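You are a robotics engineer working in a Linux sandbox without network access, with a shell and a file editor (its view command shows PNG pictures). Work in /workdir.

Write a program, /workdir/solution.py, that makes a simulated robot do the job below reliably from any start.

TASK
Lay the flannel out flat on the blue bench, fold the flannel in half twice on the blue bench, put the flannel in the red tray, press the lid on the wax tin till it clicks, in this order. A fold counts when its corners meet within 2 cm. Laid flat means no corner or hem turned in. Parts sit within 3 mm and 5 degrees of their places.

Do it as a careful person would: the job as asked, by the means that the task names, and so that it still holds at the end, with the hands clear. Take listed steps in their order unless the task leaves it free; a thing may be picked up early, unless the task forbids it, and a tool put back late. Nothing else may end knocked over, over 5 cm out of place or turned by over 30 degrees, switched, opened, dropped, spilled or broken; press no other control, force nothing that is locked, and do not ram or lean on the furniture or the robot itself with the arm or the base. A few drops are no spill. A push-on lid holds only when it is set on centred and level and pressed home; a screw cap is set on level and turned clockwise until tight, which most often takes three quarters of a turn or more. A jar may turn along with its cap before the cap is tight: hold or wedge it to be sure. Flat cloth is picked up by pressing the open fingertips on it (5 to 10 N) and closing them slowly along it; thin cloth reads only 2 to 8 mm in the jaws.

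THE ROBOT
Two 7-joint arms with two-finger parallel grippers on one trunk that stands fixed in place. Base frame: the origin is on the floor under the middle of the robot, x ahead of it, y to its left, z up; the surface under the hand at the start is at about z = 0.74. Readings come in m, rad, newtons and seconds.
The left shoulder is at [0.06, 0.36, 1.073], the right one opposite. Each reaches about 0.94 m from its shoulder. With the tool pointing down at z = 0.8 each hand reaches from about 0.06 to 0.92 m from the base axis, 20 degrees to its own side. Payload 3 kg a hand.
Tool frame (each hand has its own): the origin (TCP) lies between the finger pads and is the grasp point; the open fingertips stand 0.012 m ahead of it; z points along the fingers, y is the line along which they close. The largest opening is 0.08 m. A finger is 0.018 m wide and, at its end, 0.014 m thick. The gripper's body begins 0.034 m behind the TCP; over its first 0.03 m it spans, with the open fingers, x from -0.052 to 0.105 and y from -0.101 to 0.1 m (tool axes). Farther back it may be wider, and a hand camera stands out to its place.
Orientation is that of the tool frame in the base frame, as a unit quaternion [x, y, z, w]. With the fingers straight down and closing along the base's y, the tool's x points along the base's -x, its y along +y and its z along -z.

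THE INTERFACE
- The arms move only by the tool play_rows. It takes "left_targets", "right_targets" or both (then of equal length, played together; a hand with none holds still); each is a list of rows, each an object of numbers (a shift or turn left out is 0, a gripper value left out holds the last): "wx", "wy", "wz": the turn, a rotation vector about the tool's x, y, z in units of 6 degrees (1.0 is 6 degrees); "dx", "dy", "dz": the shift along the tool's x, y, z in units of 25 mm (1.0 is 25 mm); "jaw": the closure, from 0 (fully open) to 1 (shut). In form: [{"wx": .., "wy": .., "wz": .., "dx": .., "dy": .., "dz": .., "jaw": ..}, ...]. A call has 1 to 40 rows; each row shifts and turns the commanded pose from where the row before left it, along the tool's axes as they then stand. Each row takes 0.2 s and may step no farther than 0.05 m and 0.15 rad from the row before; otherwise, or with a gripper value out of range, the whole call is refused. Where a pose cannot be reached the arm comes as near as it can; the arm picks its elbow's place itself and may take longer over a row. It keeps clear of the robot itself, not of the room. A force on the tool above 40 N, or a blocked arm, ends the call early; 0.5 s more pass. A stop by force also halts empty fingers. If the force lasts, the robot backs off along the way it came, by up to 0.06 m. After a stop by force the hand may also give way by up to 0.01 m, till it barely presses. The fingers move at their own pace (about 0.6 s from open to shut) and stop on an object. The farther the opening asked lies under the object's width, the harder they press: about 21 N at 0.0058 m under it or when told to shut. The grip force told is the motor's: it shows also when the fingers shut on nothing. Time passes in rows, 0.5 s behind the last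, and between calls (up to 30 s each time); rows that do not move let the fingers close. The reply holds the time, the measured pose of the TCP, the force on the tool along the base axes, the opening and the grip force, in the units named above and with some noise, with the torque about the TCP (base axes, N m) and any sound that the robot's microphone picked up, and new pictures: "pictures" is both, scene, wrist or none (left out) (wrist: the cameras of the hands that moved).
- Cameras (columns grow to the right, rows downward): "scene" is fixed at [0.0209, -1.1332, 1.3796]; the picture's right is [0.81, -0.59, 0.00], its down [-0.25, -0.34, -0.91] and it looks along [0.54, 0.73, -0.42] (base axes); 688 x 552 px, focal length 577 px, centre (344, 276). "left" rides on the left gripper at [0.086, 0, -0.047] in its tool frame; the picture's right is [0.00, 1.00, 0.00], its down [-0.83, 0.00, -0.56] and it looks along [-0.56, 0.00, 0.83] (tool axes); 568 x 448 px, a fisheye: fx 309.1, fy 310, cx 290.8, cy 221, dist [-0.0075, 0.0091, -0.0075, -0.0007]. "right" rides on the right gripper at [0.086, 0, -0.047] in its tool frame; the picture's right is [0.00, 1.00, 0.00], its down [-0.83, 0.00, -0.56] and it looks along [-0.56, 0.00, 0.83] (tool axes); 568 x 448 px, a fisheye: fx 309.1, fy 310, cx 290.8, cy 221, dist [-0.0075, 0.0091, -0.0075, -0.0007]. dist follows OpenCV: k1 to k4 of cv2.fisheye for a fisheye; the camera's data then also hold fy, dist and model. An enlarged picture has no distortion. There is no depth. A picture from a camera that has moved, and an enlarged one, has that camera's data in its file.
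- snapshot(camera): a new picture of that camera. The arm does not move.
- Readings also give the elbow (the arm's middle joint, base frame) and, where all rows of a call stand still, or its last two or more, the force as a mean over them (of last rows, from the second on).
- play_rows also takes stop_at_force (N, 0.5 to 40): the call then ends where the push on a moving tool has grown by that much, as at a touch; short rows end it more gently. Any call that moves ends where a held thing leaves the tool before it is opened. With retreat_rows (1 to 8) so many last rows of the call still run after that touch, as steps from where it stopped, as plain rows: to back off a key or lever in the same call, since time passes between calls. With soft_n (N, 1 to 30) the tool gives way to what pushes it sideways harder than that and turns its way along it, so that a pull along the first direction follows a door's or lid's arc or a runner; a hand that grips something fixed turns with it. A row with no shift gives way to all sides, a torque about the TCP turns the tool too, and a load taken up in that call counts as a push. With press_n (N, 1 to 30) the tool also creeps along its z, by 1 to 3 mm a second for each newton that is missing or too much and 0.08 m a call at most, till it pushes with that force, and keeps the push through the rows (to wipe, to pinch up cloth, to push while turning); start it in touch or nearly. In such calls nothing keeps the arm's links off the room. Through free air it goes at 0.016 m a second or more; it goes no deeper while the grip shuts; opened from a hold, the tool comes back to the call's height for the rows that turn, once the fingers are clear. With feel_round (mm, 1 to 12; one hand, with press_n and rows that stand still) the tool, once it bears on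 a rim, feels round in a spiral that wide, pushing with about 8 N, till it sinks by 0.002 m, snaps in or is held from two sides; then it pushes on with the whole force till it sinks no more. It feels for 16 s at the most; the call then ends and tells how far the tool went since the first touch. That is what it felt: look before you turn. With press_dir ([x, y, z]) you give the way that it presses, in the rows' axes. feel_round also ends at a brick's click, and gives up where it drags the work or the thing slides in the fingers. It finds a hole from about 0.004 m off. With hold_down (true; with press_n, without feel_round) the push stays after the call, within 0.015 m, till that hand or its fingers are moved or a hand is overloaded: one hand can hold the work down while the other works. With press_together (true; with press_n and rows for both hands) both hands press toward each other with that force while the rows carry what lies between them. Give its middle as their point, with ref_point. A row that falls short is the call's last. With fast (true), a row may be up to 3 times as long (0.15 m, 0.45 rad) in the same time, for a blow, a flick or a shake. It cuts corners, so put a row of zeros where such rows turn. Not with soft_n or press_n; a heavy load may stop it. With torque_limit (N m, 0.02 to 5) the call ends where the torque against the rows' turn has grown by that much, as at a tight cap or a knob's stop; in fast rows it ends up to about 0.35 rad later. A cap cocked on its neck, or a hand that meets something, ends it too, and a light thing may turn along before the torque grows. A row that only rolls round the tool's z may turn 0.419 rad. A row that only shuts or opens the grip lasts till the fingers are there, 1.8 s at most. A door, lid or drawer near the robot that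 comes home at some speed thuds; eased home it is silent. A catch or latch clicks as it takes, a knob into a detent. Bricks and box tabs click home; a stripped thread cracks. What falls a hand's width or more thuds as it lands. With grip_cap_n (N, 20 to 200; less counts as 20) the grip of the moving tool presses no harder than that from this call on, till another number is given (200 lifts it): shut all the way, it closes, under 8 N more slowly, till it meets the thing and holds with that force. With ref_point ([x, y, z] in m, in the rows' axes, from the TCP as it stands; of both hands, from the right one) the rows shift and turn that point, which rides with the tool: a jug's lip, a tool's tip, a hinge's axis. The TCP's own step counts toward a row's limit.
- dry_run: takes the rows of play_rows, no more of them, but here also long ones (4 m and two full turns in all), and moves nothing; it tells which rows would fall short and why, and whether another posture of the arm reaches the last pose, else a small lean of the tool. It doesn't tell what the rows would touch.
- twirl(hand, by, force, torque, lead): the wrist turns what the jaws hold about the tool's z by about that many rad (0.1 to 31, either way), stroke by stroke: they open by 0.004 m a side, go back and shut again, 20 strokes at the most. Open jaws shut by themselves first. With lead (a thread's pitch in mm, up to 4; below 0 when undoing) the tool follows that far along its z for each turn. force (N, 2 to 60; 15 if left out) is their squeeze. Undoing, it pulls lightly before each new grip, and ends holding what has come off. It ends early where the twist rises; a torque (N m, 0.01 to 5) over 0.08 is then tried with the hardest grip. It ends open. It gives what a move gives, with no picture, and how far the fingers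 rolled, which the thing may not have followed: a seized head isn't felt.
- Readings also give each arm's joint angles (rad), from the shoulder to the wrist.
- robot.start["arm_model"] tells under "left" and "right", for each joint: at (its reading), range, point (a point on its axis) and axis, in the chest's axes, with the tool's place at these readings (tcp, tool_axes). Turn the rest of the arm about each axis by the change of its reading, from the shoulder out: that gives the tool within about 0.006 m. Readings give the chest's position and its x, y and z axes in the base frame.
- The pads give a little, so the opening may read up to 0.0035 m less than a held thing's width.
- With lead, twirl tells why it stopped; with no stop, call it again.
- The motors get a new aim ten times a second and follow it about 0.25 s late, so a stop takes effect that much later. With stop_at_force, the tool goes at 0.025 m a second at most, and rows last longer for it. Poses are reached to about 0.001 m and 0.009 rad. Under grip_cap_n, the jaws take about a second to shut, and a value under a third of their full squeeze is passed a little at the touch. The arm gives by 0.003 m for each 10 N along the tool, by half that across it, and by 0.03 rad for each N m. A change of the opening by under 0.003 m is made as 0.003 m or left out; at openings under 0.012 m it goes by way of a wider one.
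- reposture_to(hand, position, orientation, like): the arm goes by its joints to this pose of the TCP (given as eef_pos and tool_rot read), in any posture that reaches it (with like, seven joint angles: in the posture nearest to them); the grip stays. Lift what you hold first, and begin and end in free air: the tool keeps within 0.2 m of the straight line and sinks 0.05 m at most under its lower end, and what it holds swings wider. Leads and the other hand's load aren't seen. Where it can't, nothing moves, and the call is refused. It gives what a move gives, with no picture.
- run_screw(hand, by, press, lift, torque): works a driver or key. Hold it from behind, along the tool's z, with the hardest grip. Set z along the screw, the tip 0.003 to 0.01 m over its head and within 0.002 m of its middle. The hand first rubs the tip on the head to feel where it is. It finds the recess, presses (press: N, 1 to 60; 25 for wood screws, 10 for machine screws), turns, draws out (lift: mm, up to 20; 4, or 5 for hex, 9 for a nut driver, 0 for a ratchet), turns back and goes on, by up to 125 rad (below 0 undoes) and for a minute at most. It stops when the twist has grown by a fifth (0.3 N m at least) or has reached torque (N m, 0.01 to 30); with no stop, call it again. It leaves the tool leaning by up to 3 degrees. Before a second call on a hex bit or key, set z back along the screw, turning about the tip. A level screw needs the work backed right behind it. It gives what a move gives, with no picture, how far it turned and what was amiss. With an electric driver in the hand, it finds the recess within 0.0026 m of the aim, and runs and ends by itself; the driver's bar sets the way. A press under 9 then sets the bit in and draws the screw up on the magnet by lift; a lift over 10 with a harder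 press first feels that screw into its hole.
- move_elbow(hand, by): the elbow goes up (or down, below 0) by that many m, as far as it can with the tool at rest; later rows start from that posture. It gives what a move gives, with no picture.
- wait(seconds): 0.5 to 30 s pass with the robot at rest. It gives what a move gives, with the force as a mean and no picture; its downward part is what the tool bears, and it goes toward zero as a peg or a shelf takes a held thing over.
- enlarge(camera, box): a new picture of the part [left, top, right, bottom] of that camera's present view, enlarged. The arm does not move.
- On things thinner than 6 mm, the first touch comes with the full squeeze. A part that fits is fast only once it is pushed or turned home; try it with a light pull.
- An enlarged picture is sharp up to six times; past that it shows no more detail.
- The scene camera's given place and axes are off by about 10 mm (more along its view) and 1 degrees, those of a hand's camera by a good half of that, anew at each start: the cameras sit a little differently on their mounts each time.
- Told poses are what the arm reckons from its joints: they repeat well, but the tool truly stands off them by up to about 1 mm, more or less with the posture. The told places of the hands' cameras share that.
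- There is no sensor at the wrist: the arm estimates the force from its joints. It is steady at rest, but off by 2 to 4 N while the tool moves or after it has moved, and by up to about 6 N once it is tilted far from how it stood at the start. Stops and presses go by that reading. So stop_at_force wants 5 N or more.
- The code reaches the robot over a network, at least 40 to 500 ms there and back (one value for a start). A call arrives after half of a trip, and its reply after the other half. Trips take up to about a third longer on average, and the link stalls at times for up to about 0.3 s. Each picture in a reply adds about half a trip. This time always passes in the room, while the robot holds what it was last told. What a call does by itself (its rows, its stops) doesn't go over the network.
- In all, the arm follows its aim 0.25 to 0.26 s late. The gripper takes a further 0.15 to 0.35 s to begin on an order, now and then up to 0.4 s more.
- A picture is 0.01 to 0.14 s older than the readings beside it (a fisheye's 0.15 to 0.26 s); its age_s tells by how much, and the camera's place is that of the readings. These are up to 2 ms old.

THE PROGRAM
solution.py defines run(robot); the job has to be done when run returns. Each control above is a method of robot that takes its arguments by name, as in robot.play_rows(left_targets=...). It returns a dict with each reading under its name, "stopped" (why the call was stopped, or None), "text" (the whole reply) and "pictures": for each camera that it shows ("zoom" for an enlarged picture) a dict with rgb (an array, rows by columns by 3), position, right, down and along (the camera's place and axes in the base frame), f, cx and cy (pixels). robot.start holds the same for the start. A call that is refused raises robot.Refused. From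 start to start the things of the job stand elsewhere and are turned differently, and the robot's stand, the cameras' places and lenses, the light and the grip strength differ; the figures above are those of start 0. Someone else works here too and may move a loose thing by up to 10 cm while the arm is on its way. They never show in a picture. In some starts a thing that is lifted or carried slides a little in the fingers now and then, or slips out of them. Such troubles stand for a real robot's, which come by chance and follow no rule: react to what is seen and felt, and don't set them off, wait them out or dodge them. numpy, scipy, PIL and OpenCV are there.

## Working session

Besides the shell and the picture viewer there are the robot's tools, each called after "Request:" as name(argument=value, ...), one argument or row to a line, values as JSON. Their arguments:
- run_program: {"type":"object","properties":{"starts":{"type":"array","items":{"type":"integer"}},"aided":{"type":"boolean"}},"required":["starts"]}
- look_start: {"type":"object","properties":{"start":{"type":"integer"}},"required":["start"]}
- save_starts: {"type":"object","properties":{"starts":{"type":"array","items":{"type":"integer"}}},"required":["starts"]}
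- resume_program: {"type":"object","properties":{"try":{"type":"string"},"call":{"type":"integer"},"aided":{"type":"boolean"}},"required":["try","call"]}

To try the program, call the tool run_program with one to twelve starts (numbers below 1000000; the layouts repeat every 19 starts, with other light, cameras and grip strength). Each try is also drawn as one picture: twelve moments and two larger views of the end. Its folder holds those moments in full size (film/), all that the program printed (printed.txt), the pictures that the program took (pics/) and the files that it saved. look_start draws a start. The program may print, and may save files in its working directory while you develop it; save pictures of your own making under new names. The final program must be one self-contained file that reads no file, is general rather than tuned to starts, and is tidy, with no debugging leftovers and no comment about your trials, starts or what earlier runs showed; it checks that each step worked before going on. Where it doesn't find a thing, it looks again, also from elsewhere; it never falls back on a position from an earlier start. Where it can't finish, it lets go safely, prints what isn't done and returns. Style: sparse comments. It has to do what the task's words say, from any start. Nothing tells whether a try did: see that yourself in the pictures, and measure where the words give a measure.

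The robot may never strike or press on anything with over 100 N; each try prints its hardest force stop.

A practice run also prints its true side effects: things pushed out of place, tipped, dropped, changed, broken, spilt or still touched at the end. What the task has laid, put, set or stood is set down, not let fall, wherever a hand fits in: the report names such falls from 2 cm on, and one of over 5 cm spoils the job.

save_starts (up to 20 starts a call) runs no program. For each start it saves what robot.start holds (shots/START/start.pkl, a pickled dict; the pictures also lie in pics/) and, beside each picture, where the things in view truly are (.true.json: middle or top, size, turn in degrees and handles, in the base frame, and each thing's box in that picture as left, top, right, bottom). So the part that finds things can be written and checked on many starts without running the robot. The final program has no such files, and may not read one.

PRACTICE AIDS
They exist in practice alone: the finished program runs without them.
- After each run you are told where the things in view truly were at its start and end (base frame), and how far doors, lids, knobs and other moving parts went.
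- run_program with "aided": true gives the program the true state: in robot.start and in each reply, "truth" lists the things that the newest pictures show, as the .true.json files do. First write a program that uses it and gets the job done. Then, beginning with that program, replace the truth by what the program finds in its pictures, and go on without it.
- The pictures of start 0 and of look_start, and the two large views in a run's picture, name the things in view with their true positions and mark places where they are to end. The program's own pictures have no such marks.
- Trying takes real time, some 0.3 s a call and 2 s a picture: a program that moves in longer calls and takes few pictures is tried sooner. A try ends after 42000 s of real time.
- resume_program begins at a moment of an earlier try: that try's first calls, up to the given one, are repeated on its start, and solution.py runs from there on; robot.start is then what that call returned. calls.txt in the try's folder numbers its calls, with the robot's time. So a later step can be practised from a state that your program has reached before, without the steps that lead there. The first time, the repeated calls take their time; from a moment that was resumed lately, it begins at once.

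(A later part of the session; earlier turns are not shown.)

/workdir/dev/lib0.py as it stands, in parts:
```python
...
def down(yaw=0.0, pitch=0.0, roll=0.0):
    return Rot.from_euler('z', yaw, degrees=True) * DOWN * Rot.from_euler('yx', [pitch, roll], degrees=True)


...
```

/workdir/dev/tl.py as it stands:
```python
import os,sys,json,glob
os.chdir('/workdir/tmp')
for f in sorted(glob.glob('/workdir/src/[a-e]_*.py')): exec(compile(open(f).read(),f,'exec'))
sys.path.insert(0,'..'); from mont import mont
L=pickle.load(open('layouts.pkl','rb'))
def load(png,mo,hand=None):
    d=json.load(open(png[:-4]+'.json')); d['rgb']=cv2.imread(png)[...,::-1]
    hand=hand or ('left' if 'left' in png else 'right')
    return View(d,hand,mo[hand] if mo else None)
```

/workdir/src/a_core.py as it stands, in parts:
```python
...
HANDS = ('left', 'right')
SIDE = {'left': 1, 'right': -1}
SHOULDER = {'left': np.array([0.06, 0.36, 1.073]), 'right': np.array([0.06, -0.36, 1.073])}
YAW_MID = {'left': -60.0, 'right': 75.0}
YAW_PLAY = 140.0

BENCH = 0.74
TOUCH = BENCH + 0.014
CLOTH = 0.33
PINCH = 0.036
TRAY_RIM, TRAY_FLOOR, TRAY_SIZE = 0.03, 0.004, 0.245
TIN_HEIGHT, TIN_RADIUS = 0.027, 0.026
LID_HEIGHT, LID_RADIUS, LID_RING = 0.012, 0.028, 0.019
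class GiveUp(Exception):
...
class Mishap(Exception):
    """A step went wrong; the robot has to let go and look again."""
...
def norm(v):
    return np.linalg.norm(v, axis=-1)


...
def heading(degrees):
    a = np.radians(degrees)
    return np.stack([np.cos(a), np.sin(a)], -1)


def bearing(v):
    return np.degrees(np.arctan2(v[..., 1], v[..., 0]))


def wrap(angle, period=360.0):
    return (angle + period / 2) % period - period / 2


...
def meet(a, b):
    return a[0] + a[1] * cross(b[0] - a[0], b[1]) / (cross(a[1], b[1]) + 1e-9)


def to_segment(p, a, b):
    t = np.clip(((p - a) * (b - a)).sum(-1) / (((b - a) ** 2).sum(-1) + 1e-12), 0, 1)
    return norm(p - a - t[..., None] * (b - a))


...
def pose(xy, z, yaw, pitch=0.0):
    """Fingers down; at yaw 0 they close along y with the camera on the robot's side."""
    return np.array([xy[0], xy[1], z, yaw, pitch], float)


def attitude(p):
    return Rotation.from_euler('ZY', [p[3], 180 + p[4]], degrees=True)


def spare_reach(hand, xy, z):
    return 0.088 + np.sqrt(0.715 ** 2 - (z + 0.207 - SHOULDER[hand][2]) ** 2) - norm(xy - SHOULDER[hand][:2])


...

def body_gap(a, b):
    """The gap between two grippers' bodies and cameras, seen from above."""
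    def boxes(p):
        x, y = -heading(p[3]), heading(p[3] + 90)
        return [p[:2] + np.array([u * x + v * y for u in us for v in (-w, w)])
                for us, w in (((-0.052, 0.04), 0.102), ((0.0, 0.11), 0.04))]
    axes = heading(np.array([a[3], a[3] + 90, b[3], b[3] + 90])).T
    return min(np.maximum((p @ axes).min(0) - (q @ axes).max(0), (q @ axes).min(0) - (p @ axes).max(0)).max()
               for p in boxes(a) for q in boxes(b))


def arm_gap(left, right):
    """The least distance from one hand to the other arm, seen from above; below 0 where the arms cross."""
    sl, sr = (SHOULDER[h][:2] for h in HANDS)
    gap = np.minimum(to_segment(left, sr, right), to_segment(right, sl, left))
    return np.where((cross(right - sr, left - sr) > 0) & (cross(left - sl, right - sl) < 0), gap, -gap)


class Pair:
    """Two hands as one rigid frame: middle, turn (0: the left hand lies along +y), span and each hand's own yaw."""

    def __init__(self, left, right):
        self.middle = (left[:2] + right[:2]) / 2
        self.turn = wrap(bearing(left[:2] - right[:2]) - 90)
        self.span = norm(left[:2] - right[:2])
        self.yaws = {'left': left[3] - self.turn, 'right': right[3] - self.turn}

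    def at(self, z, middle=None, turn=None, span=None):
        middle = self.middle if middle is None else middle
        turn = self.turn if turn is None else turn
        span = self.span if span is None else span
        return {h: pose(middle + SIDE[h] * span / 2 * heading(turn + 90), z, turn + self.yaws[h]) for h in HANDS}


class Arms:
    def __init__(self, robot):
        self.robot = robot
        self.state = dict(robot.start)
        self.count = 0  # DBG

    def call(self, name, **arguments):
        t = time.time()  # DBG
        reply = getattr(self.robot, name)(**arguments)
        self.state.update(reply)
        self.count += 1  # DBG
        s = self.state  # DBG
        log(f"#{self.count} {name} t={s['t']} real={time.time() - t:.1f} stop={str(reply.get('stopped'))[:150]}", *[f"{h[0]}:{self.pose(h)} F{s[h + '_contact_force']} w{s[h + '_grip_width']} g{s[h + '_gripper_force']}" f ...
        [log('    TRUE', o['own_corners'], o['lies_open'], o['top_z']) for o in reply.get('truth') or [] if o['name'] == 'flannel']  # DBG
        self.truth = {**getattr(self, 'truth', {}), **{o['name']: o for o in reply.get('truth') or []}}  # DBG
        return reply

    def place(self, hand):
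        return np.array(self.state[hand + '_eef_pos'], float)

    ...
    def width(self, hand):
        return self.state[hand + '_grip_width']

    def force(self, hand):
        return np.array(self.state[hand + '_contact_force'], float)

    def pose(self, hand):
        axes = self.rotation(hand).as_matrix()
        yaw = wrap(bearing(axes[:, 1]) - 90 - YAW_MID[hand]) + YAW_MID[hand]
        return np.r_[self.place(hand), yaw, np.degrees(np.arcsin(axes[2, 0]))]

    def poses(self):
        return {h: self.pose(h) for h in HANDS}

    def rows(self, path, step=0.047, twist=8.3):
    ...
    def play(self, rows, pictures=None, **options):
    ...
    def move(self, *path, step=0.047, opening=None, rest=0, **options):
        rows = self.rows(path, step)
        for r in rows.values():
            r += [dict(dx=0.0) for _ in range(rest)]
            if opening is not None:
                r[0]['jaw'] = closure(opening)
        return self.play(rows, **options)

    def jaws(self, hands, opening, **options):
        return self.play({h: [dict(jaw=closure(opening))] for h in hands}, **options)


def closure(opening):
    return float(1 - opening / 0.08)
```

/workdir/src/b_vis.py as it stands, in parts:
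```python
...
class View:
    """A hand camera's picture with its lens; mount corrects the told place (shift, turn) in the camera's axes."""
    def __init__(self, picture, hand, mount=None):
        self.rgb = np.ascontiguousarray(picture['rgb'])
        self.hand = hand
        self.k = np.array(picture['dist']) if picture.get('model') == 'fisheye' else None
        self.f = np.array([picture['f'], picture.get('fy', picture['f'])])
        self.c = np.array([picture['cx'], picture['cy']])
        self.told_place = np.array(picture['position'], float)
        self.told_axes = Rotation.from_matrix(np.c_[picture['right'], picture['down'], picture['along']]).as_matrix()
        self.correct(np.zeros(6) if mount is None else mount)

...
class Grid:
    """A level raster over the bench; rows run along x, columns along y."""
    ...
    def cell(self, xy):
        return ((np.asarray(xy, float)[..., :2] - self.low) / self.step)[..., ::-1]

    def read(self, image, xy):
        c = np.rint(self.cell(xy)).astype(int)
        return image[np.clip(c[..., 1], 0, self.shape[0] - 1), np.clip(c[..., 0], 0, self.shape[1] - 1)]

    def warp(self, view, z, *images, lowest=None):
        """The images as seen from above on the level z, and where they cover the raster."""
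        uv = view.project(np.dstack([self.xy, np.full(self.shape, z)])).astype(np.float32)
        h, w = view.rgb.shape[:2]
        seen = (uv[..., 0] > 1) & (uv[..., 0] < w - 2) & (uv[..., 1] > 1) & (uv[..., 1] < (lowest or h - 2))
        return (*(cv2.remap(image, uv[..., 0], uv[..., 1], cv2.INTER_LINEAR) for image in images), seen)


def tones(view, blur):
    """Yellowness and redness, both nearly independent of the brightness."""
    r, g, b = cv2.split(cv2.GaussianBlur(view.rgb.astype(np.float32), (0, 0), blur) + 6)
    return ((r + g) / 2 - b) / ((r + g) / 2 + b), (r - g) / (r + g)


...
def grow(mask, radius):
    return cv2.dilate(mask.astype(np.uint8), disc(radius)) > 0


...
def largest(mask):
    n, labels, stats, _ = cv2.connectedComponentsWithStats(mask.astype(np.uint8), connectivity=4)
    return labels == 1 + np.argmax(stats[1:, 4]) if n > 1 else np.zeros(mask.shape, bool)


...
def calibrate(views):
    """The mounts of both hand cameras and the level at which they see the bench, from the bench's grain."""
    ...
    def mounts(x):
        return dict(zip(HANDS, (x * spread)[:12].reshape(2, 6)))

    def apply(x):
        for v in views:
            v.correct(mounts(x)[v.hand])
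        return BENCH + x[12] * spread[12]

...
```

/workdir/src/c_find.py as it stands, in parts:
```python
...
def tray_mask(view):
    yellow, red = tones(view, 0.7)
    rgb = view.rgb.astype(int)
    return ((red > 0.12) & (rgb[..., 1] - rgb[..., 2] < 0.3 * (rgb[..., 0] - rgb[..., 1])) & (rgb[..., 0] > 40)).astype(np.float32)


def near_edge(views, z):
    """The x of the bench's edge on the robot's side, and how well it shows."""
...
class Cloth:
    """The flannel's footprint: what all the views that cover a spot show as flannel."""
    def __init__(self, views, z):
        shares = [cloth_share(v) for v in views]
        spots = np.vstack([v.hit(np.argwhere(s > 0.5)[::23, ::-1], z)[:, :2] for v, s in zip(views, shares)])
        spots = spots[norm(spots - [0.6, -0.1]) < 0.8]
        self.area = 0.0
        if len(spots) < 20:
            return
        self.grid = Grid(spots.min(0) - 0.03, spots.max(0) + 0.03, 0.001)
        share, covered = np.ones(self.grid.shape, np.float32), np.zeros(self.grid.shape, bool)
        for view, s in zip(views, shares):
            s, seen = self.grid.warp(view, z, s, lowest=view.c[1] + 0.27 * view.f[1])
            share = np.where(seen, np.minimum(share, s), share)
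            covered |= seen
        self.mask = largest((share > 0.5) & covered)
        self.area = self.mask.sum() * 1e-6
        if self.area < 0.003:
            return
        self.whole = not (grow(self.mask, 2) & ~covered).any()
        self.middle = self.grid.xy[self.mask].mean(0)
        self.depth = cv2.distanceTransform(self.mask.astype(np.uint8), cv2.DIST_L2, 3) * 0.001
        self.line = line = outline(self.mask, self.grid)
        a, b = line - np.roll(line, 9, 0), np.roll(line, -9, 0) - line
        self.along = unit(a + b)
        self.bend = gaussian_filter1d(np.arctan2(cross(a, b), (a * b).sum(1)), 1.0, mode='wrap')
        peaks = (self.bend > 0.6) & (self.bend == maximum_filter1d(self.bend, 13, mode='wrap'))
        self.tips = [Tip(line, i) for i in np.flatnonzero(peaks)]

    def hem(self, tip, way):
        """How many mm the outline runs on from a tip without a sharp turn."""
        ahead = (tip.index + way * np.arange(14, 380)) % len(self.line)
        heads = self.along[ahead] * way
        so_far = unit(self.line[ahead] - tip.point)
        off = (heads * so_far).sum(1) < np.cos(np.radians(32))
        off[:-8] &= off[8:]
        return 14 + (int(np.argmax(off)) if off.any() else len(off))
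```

View /workdir/tmp/m.png

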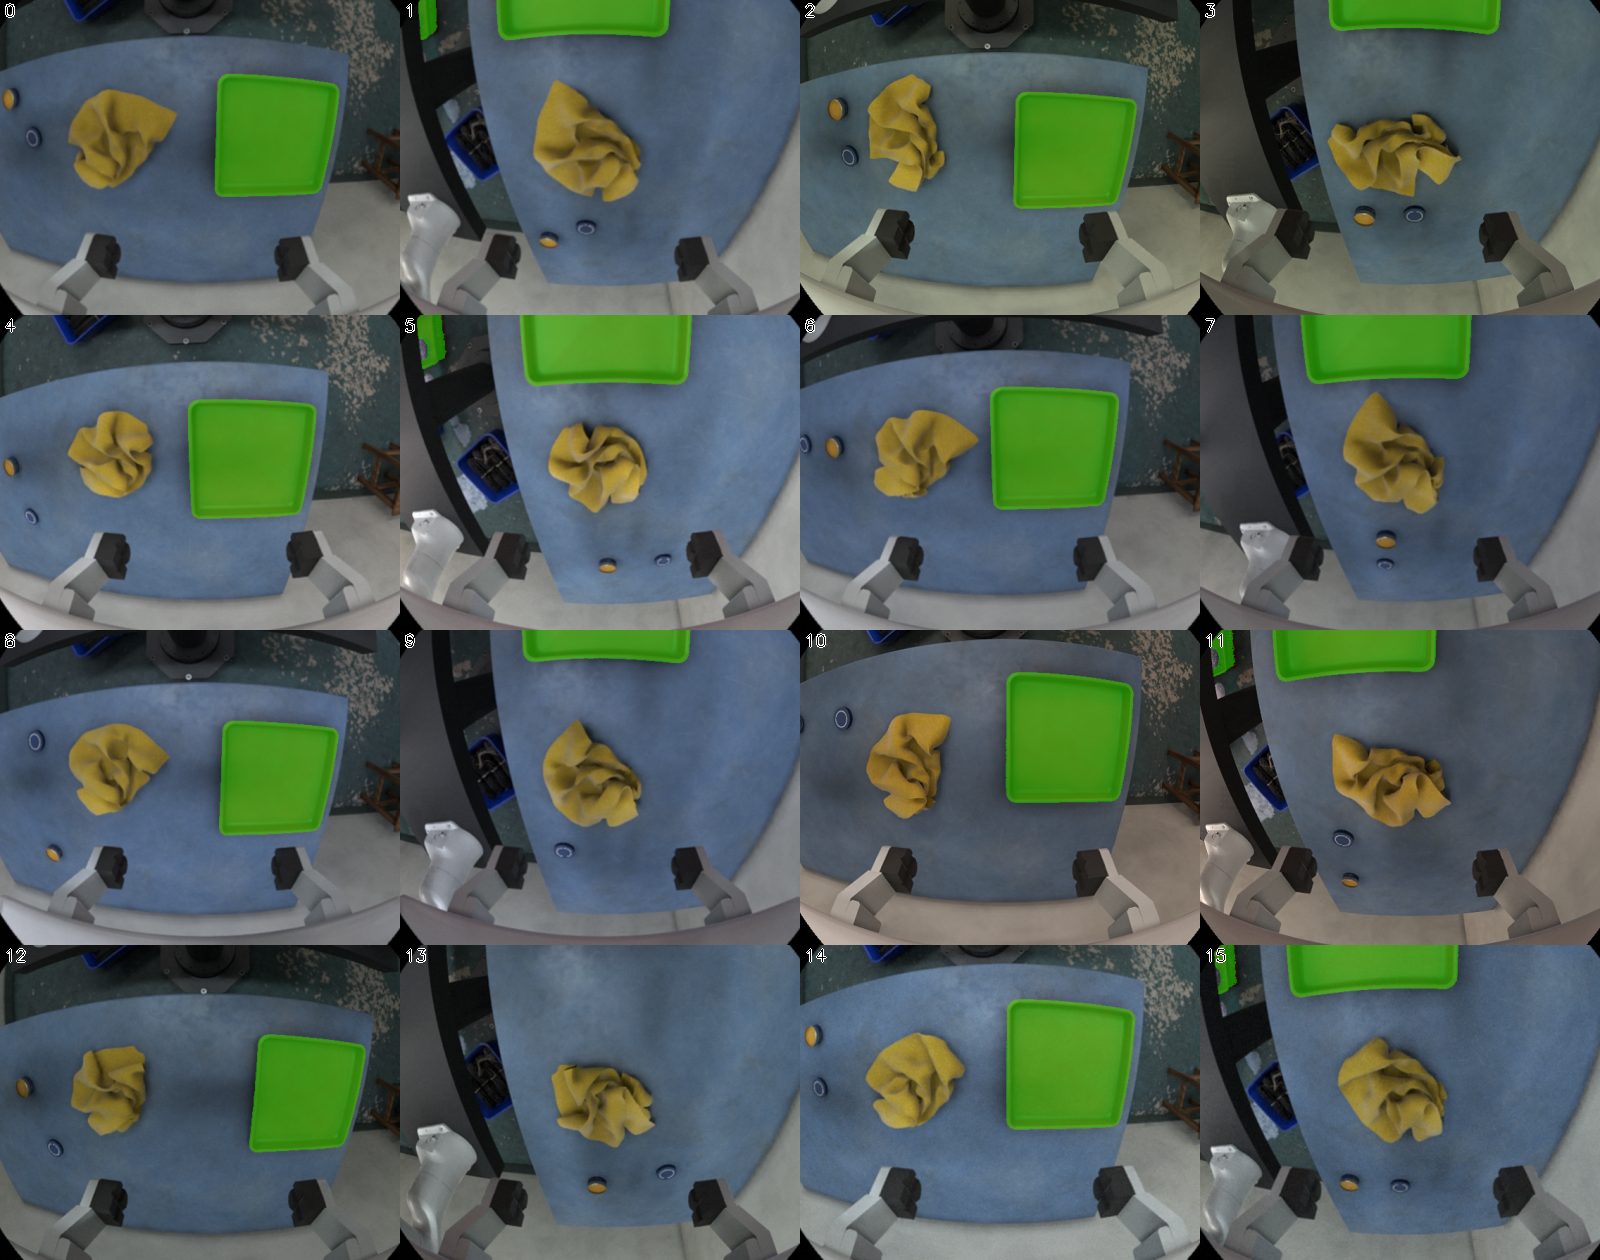

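```bash
cd /workdir/src; python3 - <<'E'
import re
s=open('a_core.py').read()
s=s.replace("""YAW_MID = {'left': -60.0, 'right': 75.0}
YAW_PLAY = 140.0
""","")
old=s[s.index("def spare_reach"):s.index("def body_gap")]
new='''def spare_reach(hand, xy, z, pointing=(0, 0, -1.0)):
    """How much farther the wrist could go from the shoulder."""
    pointing = np.asarray(pointing)
    v = np.concatenate([xy, np.full(xy.shape[:-1] + (1,), z)], -1) - 0.207 * pointing - SHOULDER[hand]
    along = v @ pointing
    return 0.715 - np.hypot(norm(v - along[..., None] * pointing) - 0.088, along)


def easy_yaw(hand, xy):
    """The yaw in the middle of the wrist's range."""
    return bearing(xy - SHOULDER[hand][:2]) - 45 * SIDE[hand]


def yaw_ok(hand, p):
    return abs(p[3] - easy_yaw(hand, p[:2])) <= 145


def leaning(hand, p):
    """The pose, pitched as far as the arm needs to reach it; less is allowed near the bench."""
    most = int(np.interp(p[2], [TOUCH + 0.01, TOUCH + 0.15], [0, 36]))
    tries = [np.r_[p[:4], s * a] for a in range(0, most + 1, 2) for s in (1, -1)]
    spare = [min(spare_reach(hand, p[:2], p[2], attitude(q).apply([0, 0, 1])), 0.015) for q in tries]
    return tries[int(np.argmax(spare))]


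'''
s=s.replace(old,new)
s=s.replace("""        yaw = wrap(bearing(axes[:, 1]) - 90 - YAW_MID[hand]) + YAW_MID[hand]
""","""        easy = easy_yaw(hand, self.place(hand)[:2])
        yaw = wrap(bearing(axes[:, 1]) - 90 - easy) + easy
""")
old=s[s.index("class Pair"):s.index("class Arms")]
new='''class Pair:
    """Two hands as one frame: middle, turn (0: the left hand lies along +y), span and each hand's yaw in it."""

    def __init__(self, middle, turn, span, yaws):
        self.middle, self.turn, self.span, self.yaws = np.array(middle[:2], float), turn, span, np.array(yaws, float)

    @classmethod
    def of(cls, left, right):
        turn = wrap(bearing(left[:2] - right[:2]) - 90)
        return cls((left[:2] + right[:2]) / 2, turn, norm(left[:2] - right[:2]), [left[3] - turn, right[3] - turn])

    def but(self, **changes):
        return Pair(**{**vars(self), **changes})

    def toward(self, other, share):
        return Pair(**{k: v + (vars(other)[k] - v) * share for k, v in vars(self).items()})

    def at(self, z):
        return {h: pose(self.middle + SIDE[h] * self.span / 2 * heading(self.turn + 90), z, self.turn + yaw)
                for h, yaw in zip(HANDS, self.yaws)}

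    def clear(self):
        left, right = self.at(0).values()
        return (body_gap(left, right) > 0.025 and arm_gap(left[:2], right[:2]) > 0.133
                and yaw_ok('left', left) and yaw_ok('right', right))

    def sweep(self, other, z, other_z):
        """Poses on the way to another pair."""
        turns = np.abs(other.turn - self.turn + np.r_[0, other.yaws - self.yaws])
        shifts = [norm(a[:3] - b[:3]) for a, b in zip(self.at(z).values(), other.at(other_z).values())]
        n = int(max(turns.max() / 8, max(shifts) / 0.043)) + 1
        return [self.toward(other, k / n).at(z + (other_z - z) * k / n) for k in range(1, n + 1)]


'''
s=s.replace(old,new)
s=s.replace("""    def poses(self):
        return {h: self.pose(h) for h in HANDS}
""","""    def pair(self):
        return Pair.of(*map(self.pose, HANDS))

    def height(self):
        return np.mean([self.place(h)[2] for h in HANDS])
""")
s=s.replace("""        rows = self.rows(path, step)
""","""        rows = self.rows([{h: leaning(h, p) for h, p in goal.items()} for goal in path], step)
""")
open('a_core.py','w').write(s)
E
cat > d_plan.py <<'E'


# ---------------------------------------------------------------- planning

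class Bench:
    """What is known of the bench: its near edge and where the tray, the tin and the lid stand."""

    grid = Grid([0.2, -0.78], [1.02, 0.52], 0.002)

    def __init__(self, level):
        self.level = level
        self.edge = self.tray = self.tin = self.lid = None

    def update(self, views):
        """Takes in new views; returns whether they bear out the tray's place."""
        small = Grid([self.edge, -0.75], [0.92, 0.15], 0.002)
        for name, spot, height, least in (('lid', spot_lid, LID_HEIGHT, 0.06), ('tin', spot_tin, TIN_HEIGHT, 0.2)):
            place, score = max((spot(v, small, self.level + height) for v in views), key=lambda found: found[1])
            if score > least:
                setattr(self, name, place)
        reds = []
        for view in views:
            red, seen = self.grid.warp(view, self.level + TRAY_RIM, tray_mask(view), lowest=view.above_fingers)
            red = largest((red > 0.5) & seen & (self.grid.xy[..., 0] > self.edge))
            reds.append(red)
            if red.sum() > 3000 and not (grow(red, 2) & ~seen).any():
                middle, size, angle = cv2.minAreaRect(np.argwhere(red)[:, ::-1].astype(np.float32))
                if max(abs(np.array(size) * self.grid.step - TRAY_SIZE)) < 0.02:
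                    self.tray = (self.grid.at(middle), wrap(-angle, 90))
        if self.tray is None:
            return False
        to_tray = self.to_tray(self.grid.xy)
        self.room = np.minimum.reduce([to_tray] + [norm(self.grid.xy - p) - LID_RADIUS for p in (self.tin, self.lid) if p is not None])
        return (reds[0] & (to_tray > 0.02)).sum() < 150

    def to_tray(self, xy):
        middle, turn = self.tray
        d = np.abs((xy - middle) @ heading(np.array([turn, turn + 90])).T) - TRAY_SIZE / 2
        return norm(np.maximum(d, 0)) + np.minimum(d.max(-1), 0)

    def room_at(self, xy):
        return self.grid.read(self.room, xy)

    def fingers_fit(self, p):
        tips = p[:2] + np.linspace(-1, 1, 5)[:, None] * (PINCH / 2 + 0.008) * heading(p[3] + 90)
        return self.room_at(tips).min() > 0.013 and tips[:, 0].min() > self.edge + 0.012

    def site(self, span, length, width, run_up, turns, ways, revisit=True):
        """The best (pair, way) at which to let go of a piece that is dragged along way * heading(turn)."""
        middles = Grid([self.edge, -0.42], [0.84, 0.12], 0.006).xy.reshape(-1, 2)
        piece = [(u, v) for u in np.linspace(0.012 - length, 0.012, 10) for v in np.linspace(-width / 2, width / 2, 10)]
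        piece = np.array(piece + [(0, s * (span / 2 + 0.02)) for s in (1, -1)])
        trail = np.array([(-length - u, v) for u in (run_up / 2, run_up) for v in np.linspace(-width / 2, width / 2, 10)])
        best = (-np.inf,)
        for turn in turns:
            for way in ways:
                axes = np.array([way * heading(turn), heading(turn + 90)])
                spare, gap = [], []
                for back in (0, length - 0.024) if revisit else (0, length + run_up):
                    left, right = (middles - back * axes[0] + s * span / 2 * axes[1] for s in (1, -1))
                    spare.append(np.minimum(spare_reach('left', left, TOUCH), spare_reach('right', right, TOUCH)))
                    gap.append(arm_gap(left, right))
                ok = (spare[0] > 0.002) & (np.minimum(*gap) > min(0.145, span - 0.004))
                if not ok.any():
                    continue
                spots = middles[ok, None] + piece @ axes
                room = np.minimum(self.room_at(spots), spots[..., 0] - self.edge - 0.008)
                swept = self.room_at(middles[ok, None] + trail @ axes).min(1)
                score = (ease(room.min(1), 0.012) + np.minimum(room, 0).sum(1) / 0.05 + 0.4 * ease(swept, 0.012)
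                         + 0.4 * ease(spare[0][ok], 0.015) + 0.3 * ease(spare[1][ok], 0.015)
                         + 0.2 * ease(np.minimum(*gap)[ok] - 0.13, 0.02) - 0.002 * abs(turn - turns[0]))
                k = np.argmax(score)
                if score[k] > best[0]:
                    best = (score[k], middles[ok][k], turn, way, room[k].min(), swept[k], spare[0][ok][k], spare[1][ok][k])
        if len(best) == 1:
            raise GiveUp('no room within reach on the bench')
        log('SITE', *best)  # DBG
        return best[1:4]


def ease(margin, scale):
    """Rises with a margin and levels off at 0 once there is plenty of it."""
    x = margin / scale
    return np.where(x > 0, -np.exp(-np.abs(x)), x - 1)


def fitting(bench, a, b, yaw_choices):
    """The pair that pinches at a and b, if the arms can."""
    for left, right in sorted(((a, b), (b, a)), key=lambda ends: ends[1][1]):
        if min(spare_reach('left', left, TOUCH), spare_reach('right', right, TOUCH)) < 0.002:
            continue
        for yaws in yaw_choices:
            pair = Pair.of(np.r_[left, 0, 0], np.r_[right, 0, 0]).but(yaws=yaws)
            if pair.clear() and all(map(bench.fingers_fit, pair.at(0).values())):
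                return pair
    return None


ALONG = ((0, 0), (-180, 0), (0, 180), (-180, 180))
ACROSS = ((-90, 90),)
FROM_HEM, FROM_SIDE = 0.011, 0.028


def hem_holds(cloth):
    """Pinches on a hem that runs from a clean corner, as (merit, spot, other spot, whether it is the whole hem)."""
    n = len(cloth.line)
    for tip in (t for t in cloth.tips if t.square):
        for way in (-1, 1):
            run = cloth.hem(tip, way)
            corner = tip.point + tip.arms[way] * FROM_SIDE + tip.arms[-way] * FROM_HEM
            for end in cloth.tips:
                length = (end.index - tip.index) * way % n
                if end.square and length < run + 15 and abs(length / 1000 - CLOTH) < 0.03:
                    merit = 1.0 - 200 * (tip.wavy + end.wavy) + min(run, 330) / 1000
                    yield merit, corner, end.point + end.arms[-way] * FROM_SIDE + end.arms[way] * FROM_HEM, True
            for length in range(min(run, 330) - 25, 160, -15):
                k = (tip.index + way * length) % n
                inward = heading(bearing(cloth.along[k]) + 90)
                yield length / 1000 + min(cloth.hem(tip, -way), 100) / 2000, corner, cloth.line[k] + inward * FROM_HEM, False


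def rim_holds(cloth):
    """Pinches far apart on the rim, best at corners."""
    n = len(cloth.line)
    spots = []
    for k, bonus in [(k, 0) for k in range(0, n, 25)] + [(t.index, 0.03 if t.square else 0.01) for t in cloth.tips]:
        near = norm(cloth.grid.xy - cloth.line[k]) < 0.04
        inside = cloth.grid.xy[near & (cloth.depth > 0.013)]
        if len(inside):
            spots.append((inside[np.argmin(norm(inside - cloth.line[k]))], bonus))
    for i, (a, bonus) in enumerate(spots):
        for b, other in spots[:i]:
            if 0.15 < norm(a - b) < 0.42:
                yield min(norm(a - b), 0.36) + bonus + other, a, b, False


def flat_corners(cloth):
    """The four corners, if the flannel lies as a whole square."""
    tips = [t for t in cloth.tips if 70 < t.angle < 115]
    if len(tips) < 4 or not cloth.whole:
        return None
    tips = sorted(sorted(tips, key=lambda t: -norm(t.point - cloth.middle))[:4], key=lambda t: t.index)
    corners = np.array([t.point for t in tips])
    ends = np.roll(corners, -1, 0)
    sides = norm(ends - corners)
    stray = np.min([to_segment(cloth.line, a, b) for a, b in zip(corners, ends)], 0).max()
    log('FLAT?', corners.round(4).tolist(), sides, stray, cloth.area / CLOTH ** 2, [round(t.angle) for t in tips], [round(t.blunt, 4) for t in tips])  # DBG
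    if abs(sides - CLOTH).max() < 0.02 and stray < 0.012 and cloth.area > 0.94 * CLOTH ** 2 and max(t.blunt for t in tips) < 0.005:
        return corners
    return None
E
python3 - <<'E'
s=open('/workdir/src/b_vis.py').read()
s=s.replace("""        self.told_place = np""","""        self.above_fingers = self.c[1] + 0.29 * self.f[1]
        self.told_place = np""",1)
open('/workdir/src/b_vis.py','w').write(s)
s=open('/workdir/src/c_find.py').read()
s=s.replace("lowest=view.c[1] + 0.27 * view.f[1]","lowest=view.above_fingers")
open('/workdir/src/c_find.py','w').write(s)
E
cat > e_job.py <<'E'


# ---------------------------------------------------------------- the job

LOOK = 1.08
HOVER = 0.84


class Job:
    def __init__(self, robot):
        self.arms = Arms(robot)
        self.mounts = dict.fromkeys(HANDS)
        self.bench = None
        self.spot = np.array([0.55, -0.11])

    # Looking

    def views(self, reply):
        return [View(reply['pictures'][h], h, self.mounts[h]) for h in HANDS if h in reply['pictures']]

    def travel(self, pair, z, **options):
        """Takes the empty hands to a pair, by way of a wider span where they would meet."""
        now, height = self.arms.pair(), self.arms.height()
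        path, safe = [], max(height, HOVER)
        if height < HOVER - 0.01:
            path.append(now.at(safe))
        direct = now.sweep(pair, safe, z)
        if min(body_gap(*poses.values()) for poses in direct) > 0.02:
            path += direct
        else:
            first, second = (p.but(span=max(p.span, 0.27)) for p in (now, pair))
            path += now.sweep(first, safe, safe) + first.sweep(second, safe, z) + second.sweep(pair, z, z)
        return self.arms.move(*path, **options)

    def look(self, pair, z=LOOK):
        return self.views(self.travel(pair, z, rest=1, opening=PINCH, pictures='wrist'))

    def begin(self):
        views = self.views(self.arms.state)
        views += self.look(Pair([0.40, -0.1], 0, 0.56, [0, 0]), 1.12)
        views += self.look(Pair(self.spot, 0, 0.3, [-90, 90]))
        self.mounts, level = calibrate(views)
        self.bench = Bench(level)
        self.bench.edge = near_edge(views[2:], level)[0] + 0.008
        self.bench.update(views)
        self.find_things()
        log('BENCH', level, self.bench.edge, self.bench.tray, self.bench.tin, self.bench.lid)  # DBG
        pickle.dump((self.mounts, level, self.bench.edge, self.bench.tray, self.bench.tin, self.bench.lid), open('cal.pkl', 'wb'))  # DBG
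        return Cloth(views[-2:], level + 0.002)

    def find_things(self):
        bench = self.bench
        for x, y in ((0.40, -0.1), (0.55, -0.15), (0.32, -0.05), (0.5, -0.25)):
            if all(thing is not None for thing in (bench.tray, bench.tin, bench.lid)):
                return
            bench.update(self.look(Pair([x, y], 0, 0.6, [0, 0]), 1.14))
        if bench.tray is None:
            raise GiveUp('the tray is not to be seen')

    def survey(self):
        """The flannel as it lies, seen whole from above."""
        for shift in ((0, 0), (0, 0), (0, 0.15), (0, -0.3), (-0.12, 0.15), (0.2, 0)):
            self.spot = np.clip(self.spot + shift, [0.4, -0.3], [0.62, 0.25])
            views = self.look(Pair(self.spot, 0, 0.3, [-90, 90]))
            if not self.bench.update(views):
                self.bench.tray = None
                self.find_things()
            cloth = Cloth(views, self.bench.level + 0.002)
            if cloth.area > 0.003:
                self.spot = cloth.middle
                if cloth.whole:
                    return cloth
        raise GiveUp('the flannel is not to be seen whole')

    # Handling cloth

    def pinch(self, pair, cloth):
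        """Presses both hands' open fingertips on the cloth and closes them along it."""
        arms = self.arms
        views = self.views(self.travel(pair, HOVER, opening=PINCH, rest=1, pictures='wrist'))
        if not cloth.still_there(views, self.bench.level + 0.002):
            raise Mishap('the flannel has moved')
        arms.move(pair.at(TOUCH + 0.02), pair.at(TOUCH + 0.012), pair.at(TOUCH + 0.005))
        gather = (PINCH - 0.004) * abs(np.cos(np.radians(pair.yaws))).mean()
        self.work_jaws(pair, [PINCH, PINCH, 0.028, 0.02, 0.013, 0], -gather * np.array([0, 0, 0.25, 0.5, 0.75, 1]), 7)
        held = pair.but(span=pair.span - gather)
        arms.jaws(HANDS, 0)
        self.carry(held.at(TOUCH + 0.02))
        return held

    def work_jaws(self, pair, openings, widening, force):
        """Changes the opening and the span together, with the fingertips pressed down."""
        rows = {}
        for h, yaw in zip(HANDS, pair.yaws):
            outward = np.diff(np.r_[0, widening]) / 2 / 0.025 * SIDE[h] * np.cos(np.radians(yaw))
            # A row that does not move would wait for the fingers.
            rows[h] = [dict(jaw=closure(w), dy=float(d), dx=0.004 * (-1) ** k) for k, (w, d) in enumerate(zip(openings, outward))]
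        self.arms.play(rows, press_n=force)

    def holding(self):
        return [h for h in HANDS if 0.0007 < self.arms.width(h) < 0.02]

    def carry(self, *path, **options):
        reply = self.arms.move(*path, **options)
        if len(self.holding()) < 2:
            raise Mishap('a hand has lost the flannel')
        if reply['stopped'] and 'stop_at_force' not in options:
            raise Mishap(reply['stopped'])
        return reply

    def tighten(self, pair, z):
        """Widens the span till the cloth is taut; returns the pair at which it just is."""
        self.carry(pair.but(span=0.47).at(z), step=0.005, stop_at_force=6)
        left, right = (self.arms.force(h)[:2] @ heading(pair.turn + 90) for h in HANDS)
        pull = max(right - left, 0) / 2
        log('TAUT', self.arms.pair().span, pull, 'was', pair.span)  # DBG
        return pair.but(span=self.arms.pair().span - 0.003 - min(pull / 700, 0.02))

    def lay(self, pair, way, profile, step=0.03):
        """Drags the hanging cloth down to the pair's place; the profile lists (distance to go, height)."""
        back = -way * heading(pair.turn)
        path = [pair.but(middle=pair.middle + back * d).at(TOUCH + z) for d, z in profile]
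        self.carry(*path, step=step)

    def let_go(self, pair, smooth):
        if smooth:
            widening = (PINCH - 0.004) * abs(np.cos(np.radians(pair.yaws))).mean() * np.r_[0, 0, 0, 0, 0.2, 0.45, 0.7, 0.9, 1, 1]
            self.work_jaws(pair, [0, 0, 0.014, 0.022, 0.03] + [PINCH] * 5, widening, 4)
        else:
            self.arms.jaws(HANDS, PINCH + 0.01)

    def recover(self):
        """Sets down what a hand still holds."""
        arms = self.arms
        held = self.holding()
        if held and arms.height() > TOUCH + 0.05:
            middle, _, _ = self.bench.site(0.28, CLOTH, CLOTH, 0.05, [0], [1])
            self.spot = middle - [CLOTH / 2, 0]
            now = arms.pair()
            shift = sum(SIDE[h] for h in held) * now.span / 2
            top = now.but(middle=middle - [0.3, shift], turn=0)
            high = TOUCH + 0.42
            path = [now.at(high)] + now.sweep(top, high, high)
            arms.move(*path, top.but(middle=middle - [0.18, shift]).at(high - 0.1), top.but(middle=middle - [0.04, shift]).at(TOUCH + 0.015))
        elif held:
            arms.move(arms.pair().at(TOUCH + 0.008))
        arms.jaws(HANDS, PINCH + 0.01)

    # Spreading

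    def choose_hold(self, cloth):
        for holds in (hem_holds, rim_holds):
            for merit, a, b, whole in sorted(holds(cloth), key=lambda hold: -hold[0]):
                pair = fitting(self.bench, a, b, ALONG + ACROSS if holds is hem_holds else ACROSS + ALONG)
                if pair:
                    log('HOLD', holds.__name__, merit, a, b, whole, vars(pair))  # DBG
                    return pair, holds is hem_holds, whole
        raise GiveUp('the flannel is out of reach')

    def spread_once(self, cloth):
        pair, on_hem, whole = self.choose_hold(cloth)
        self.draw(cloth, pair)  # DBG
        way = -int(np.sign((cloth.middle - pair.middle) @ heading(pair.turn))) if on_hem else 1
        pair = self.pinch(pair, cloth)
        turns = [0, 4, -4, 8, -8, 13, -13, 19, -19]
        middle, turn, _ = self.bench.site(0.26, CLOTH, CLOTH, 0.06, turns, [way])
        high = TOUCH + 0.37
        lifted = pair.but(middle=(pair.middle + cloth.middle) / 2)
        level = pair.but(middle=middle - way * heading(turn) * 0.2, turn=turn)
        self.carry(lifted.at(TOUCH + 0.22), *lifted.sweep(level, TOUCH + 0.3, high))
        pair = self.tighten(level, high)
        middle, turn, _ = self.bench.site(pair.span, CLOTH, CLOTH, 0.06, turns, [way])
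        pair = pair.but(middle=middle, turn=turn)
        self.carry(pair.but(middle=middle - way * heading(turn) * 0.40).at(TOUCH + 0.335), rest=1, pictures='both')
        self.lay(pair, way, [(0.30, 0.285), (0.16, 0.145), (0.02, 0.012), (0, 0.005)])
        self.let_go(pair, on_hem)
        self.spot = middle - way * heading(turn) * 0.15

    def spread(self, cloth):
        for _ in range(5):
            corners = flat_corners(cloth)
            if corners is not None:
                self.draw(cloth)  # DBG
                return cloth, corners
            try:
                self.spread_once(cloth)
            except Mishap as mishap:
                log('MISHAP', mishap)  # DBG
                self.recover()
            cloth = self.survey()
        self.draw(cloth)  # DBG
        flat_corners(cloth)  # DBG
        raise GiveUp('the flannel does not come flat')

    def draw(self, cloth, pair=None):  # DBG
        self.drawn = getattr(self, 'drawn', 0) + 1  # DBG
        g = Grid([0.25, -0.48], [0.9, 0.25], 0.0013)  # DBG
        v = cloth.views[0]  # DBG
        im = g.warp(v, self.bench.level + 0.002, v.rgb)[0][..., ::-1].copy()  # DBG
        at = lambda p: tuple(int(round(a)) for a in g.cell(p))  # DBG
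        [cv2.circle(im, at(p), 0, (0, 0, 0)) for p in cloth.line[::4]]  # DBG
        [cv2.putText(im, '%d' % t.angle, at(t.point), 0, 0.45, (0, 255, 0) if t.square else (255, 255, 255)) for t in cloth.tips]  # DBG
        [cv2.line(im, at(p[:2] - heading(p[3] + 90) * 0.018), at(p[:2] + heading(p[3] + 90) * 0.018), (0, 0, 255) if h == 'right' else (255, 0, 0), 2) for h, p in (pair.at(0).items() if pair else [])]  # DBG
        [cv2.drawMarker(im, at(np.array(p)), (255, 0, 255), cv2.MARKER_CROSS, 7) for p in self.arms.truth.get('flannel', {}).get('own_corners', [])]  # DBG
        cv2.imwrite('d%02d_%03d.png' % (self.drawn, self.arms.count), im)  # DBG
        log('STATE', self.drawn, 'call', self.arms.count, 'area %.2f' % (cloth.area / CLOTH ** 2), [(round(t.angle), round(t.blunt * 1e3, 1), round(t.wavy * 1e3, 2), t.square and (cloth.hem(t, -1), cloth.hem(t, 1))) for t in cloth.tips])  # DBG
E
python3 - <<'E'
s=open('/workdir/src/c_find.py').read()
s=s.replace("""        self.area = 0.0
""","""        self.area, self.whole = 0.0, False
        self.views = views  # DBG
""")
s=s.replace("""    def hem(self, tip, way):""",'''    def still_there(self, views, z):
        """Whether newer views still show flannel all over the footprint."""
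        for view in views:
            yellow, seen = self.grid.warp(view, z, tones(view, 1.0)[0], lowest=view.above_fingers)
            bare = (self.depth > 0.008) & seen & (yellow < 0)
            log('BARE', bare.sum())  # DBG
            if bare.sum() > 150:
                return False
        return True

    def hem(self, tip, way):''')
open('/workdir/src/c_find.py','w').write(s)
E
cat > /workdir/dev/m1.py <<'E'


def run(robot):
    job = Job(robot)
    try:
        cloth = job.begin()
        if not cloth.whole:
            cloth = job.survey()
        job.spread(cloth)
    except GiveUp as e:
        print('gave up', e)
E
cat > /workdir/dev/t7.py <<'E'
exec(open('/workdir/dev/tl.py').read())
for s in range(19):
    b=Bench(0.74); T=L[s]; b.edge=T['blue bench']['top'][0]-.3375
    b.tray=(np.array(T['red tray']['centre'][:2]),0); b.tin=np.array(T['wax tin']['centre'][:2]); b.lid=np.array(T['wax tin lid']['centre'][:2])
    b.room=np.minimum.reduce([b.to_tray(b.grid.xy)]+[norm(b.grid.xy-p)-LID_RADIUS for p in (b.tin,b.lid)])
    def log(*a): print(s,*[np.round(x,3) for x in a[1:]])
    t=time.process_time()
    for way in (1,-1): b.site(0.26,CLOTH,CLOTH,0.06,[0,4,-4,8,-8,13,-13,19,-19],[way])
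    b.site(0.30,CLOTH/2,CLOTH,0.04,[80,70,60,88,-80,-70,-60],[1,-1],False)
print(time.process_time()-t)
E
cd /workdir; python3 dev/t7.py
```

```text
0 -0.006 [ 0.65  -0.072] 0 1 0.064 0.074 0.13 0.37
0 -0.005 [ 0.349 -0.072] 0 -1 0.064 0.105 0.366 0.125
0 -2.378 [ 0.487 -0.114] -60 -1 0.026 0.022 0.107 -0.081
1 -0.049 [ 0.732 -0.108] 0 1 0.046 0.074 0.041 0.289
1 -0.041 [ 0.426 -0.108] 0 -1 0.046 0.124 0.289 0.041
1 -3.077 [ 0.552 -0.078] -60 -1 0.035 0.005 0.073 -0.109
2 -0.106 [ 0.664 -0.09 ] 0 1 0.027 0.072 0.109 0.348
2 -0.104 [ 0.388 -0.09 ] 0 -1 0.027 0.129 0.328 0.082
2 -3.498 [ 0.604 -0.048] -60 -1 0.025 0.019 0.041 -0.134
3 -0.381 [ 0.788 -0.12 ] 13 1 0.022 0.125 0.011 0.208
3 -0.338 [ 0.494 -0.192] 13 -1 0.027 0.086 0.203 0.006
3 -3.295 [ 0.59  -0.054] -60 -1 0.02 0.132 0.051 -0.126
4 -0.138 [ 0.614 -0.084] 0 1 0.024 0.078 0.154 0.383
4 -0.076 [ 0.47  -0.138] 13 -1 0.044 0.212 0.257 0.038
4 -2.832 [ 0.548 -0.078] -60 -1 0.025 0.05 0.076 -0.106
5 -0.023 [ 0.694 -0.108] 0 1 0.048 0.066 0.074 0.316
5 -0.021 [ 0.388 -0.108] 0 -1 0.048 0.097 0.316 0.074
5 -2.488 [ 0.508 -0.102] -60 -1 0.028 0.036 0.097 -0.089
6 -0.327 [ 0.702 -0.072] 0 1 0.014 0.087 0.083 0.334
6 -0.326 [ 0.396 -0.072] 0 -1 0.014 0.085 0.334 0.083
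6 -3.354 [ 0.6   -0.048] -60 -1 0.025 0.043 0.045 -0.131
7 -0.012 [ 0.7  -0.12] 0 1 0.063 0.074 0.063 0.303
7 -0.01 [ 0.394 -0.12 ] 0 -1 0.063 0.135 0.303 0.063
7 -2.352 [ 0.496 -0.108] -60 -1 0.029 0.069 0.103 -0.084
8 -0.049 [ 0.732 -0.108] 0 1 0.046 0.074 0.041 0.289
8 -0.041 [ 0.426 -0.108] 0 -1 0.046 0.124 0.289 0.041
8 -2.81 [ 0.54  -0.084] -60 -1 0.023 0.035 0.08 -0.103
9 -0.052 [ 0.726 -0.102] 0 1 0.04 0.075 0.049 0.298
9 -0.047 [ 0.426 -0.102] 0 -1 0.042 0.122 0.293 0.044
9 -3.123 [ 0.582 -0.06 ] -60 -1 0.039 0.027 0.055 -0.123
10 -0.049 [ 0.732 -0.108] 0 1 0.046 0.074 0.041 0.289
10 -0.041 [ 0.426 -0.108] 0 -1 0.046 0.124 0.289 0.041
10 -2.791 [ 0.54  -0.084] -60 -1 0.023 0.061 0.08 -0.103
11 -0.072 [ 0.738 -0.09 ] 4 1 0.036 0.083 0.051 0.289
11 -0.076 [ 0.426 -0.108] 4 -1 0.034 0.084 0.296 0.059
11 -2.792 [ 0.54  -0.084] -60 -1 0.023 0.056 0.08 -0.103
12 -0.293 [ 0.732 -0.072] 4 1 0.015 0.076 0.064 0.305
12 -0.287 [ 0.414 -0.09 ] 4 -1 0.016 0.066 0.316 0.077
12 -2.865 [ 0.54  -0.084] -60 -1 0.023 0.02 0.08 -0.103
13 -0.634 [ 0.788 -0.156] 19 1 0.016 0.102 0.003 0.159
13 -0.564 [ 0.5   -0.258] 19 -1 0.017 0.066 0.156 0.001
13 -3.806 [ 0.578 -0.096] -60 -1 0.011 0.087 0.042 -0.14
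14 -0.446 [ 0.752 -0.12 ] 0 1 0.013 0.087 0.018 0.267
14 -0.416 [ 0.446 -0.12 ] 0 -1 0.013 0.085 0.267 0.018
14 -3.39 [ 0.59  -0.054] -60 -1 0.02 0.017 0.051 -0.126
15 -0.012 [ 0.7  -0.12] 0 1 0.063 0.074 0.063 0.303
15 -0.01 [ 0.394 -0.12 ] 0 -1 0.063 0.146 0.303 0.063
15 -2.443 [ 0.508 -0.102] -60 -1 0.041 0.027 0.097 -0.089
16 -0.048 [ 0.676 -0.15 ] 0 1 0.038 0.074 0.069 0.297
16 -0.046 [ 0.37 -0.15] 0 -1 0.038 0.115 0.297 0.069
16 -2.493 [ 0.508 -0.102] -60 -1 0.041 0.017 0.097 -0.089
17 -0.024 [ 0.632 -0.054] 0 1 0.046 0.072 0.153 0.393
17 -0.023 [ 0.332 -0.054] 0 -1 0.046 0.128 0.39 0.147
17 -2.957 [ 0.548 -0.078] -60 -1 0.03 0.01 0.076 -0.106
18 -0.192 [ 0.794 -0.054] 8 1 0.077 0.02 0.021 0.261
18 -0.032 [ 0.458 -0.096] 8 -1 0.06 0.223 0.286 0.052
18 -2.856 [ 0.548 -0.078] -60 -1 0.022 0.083 0.076 -0.106
0.44146981899999993
```

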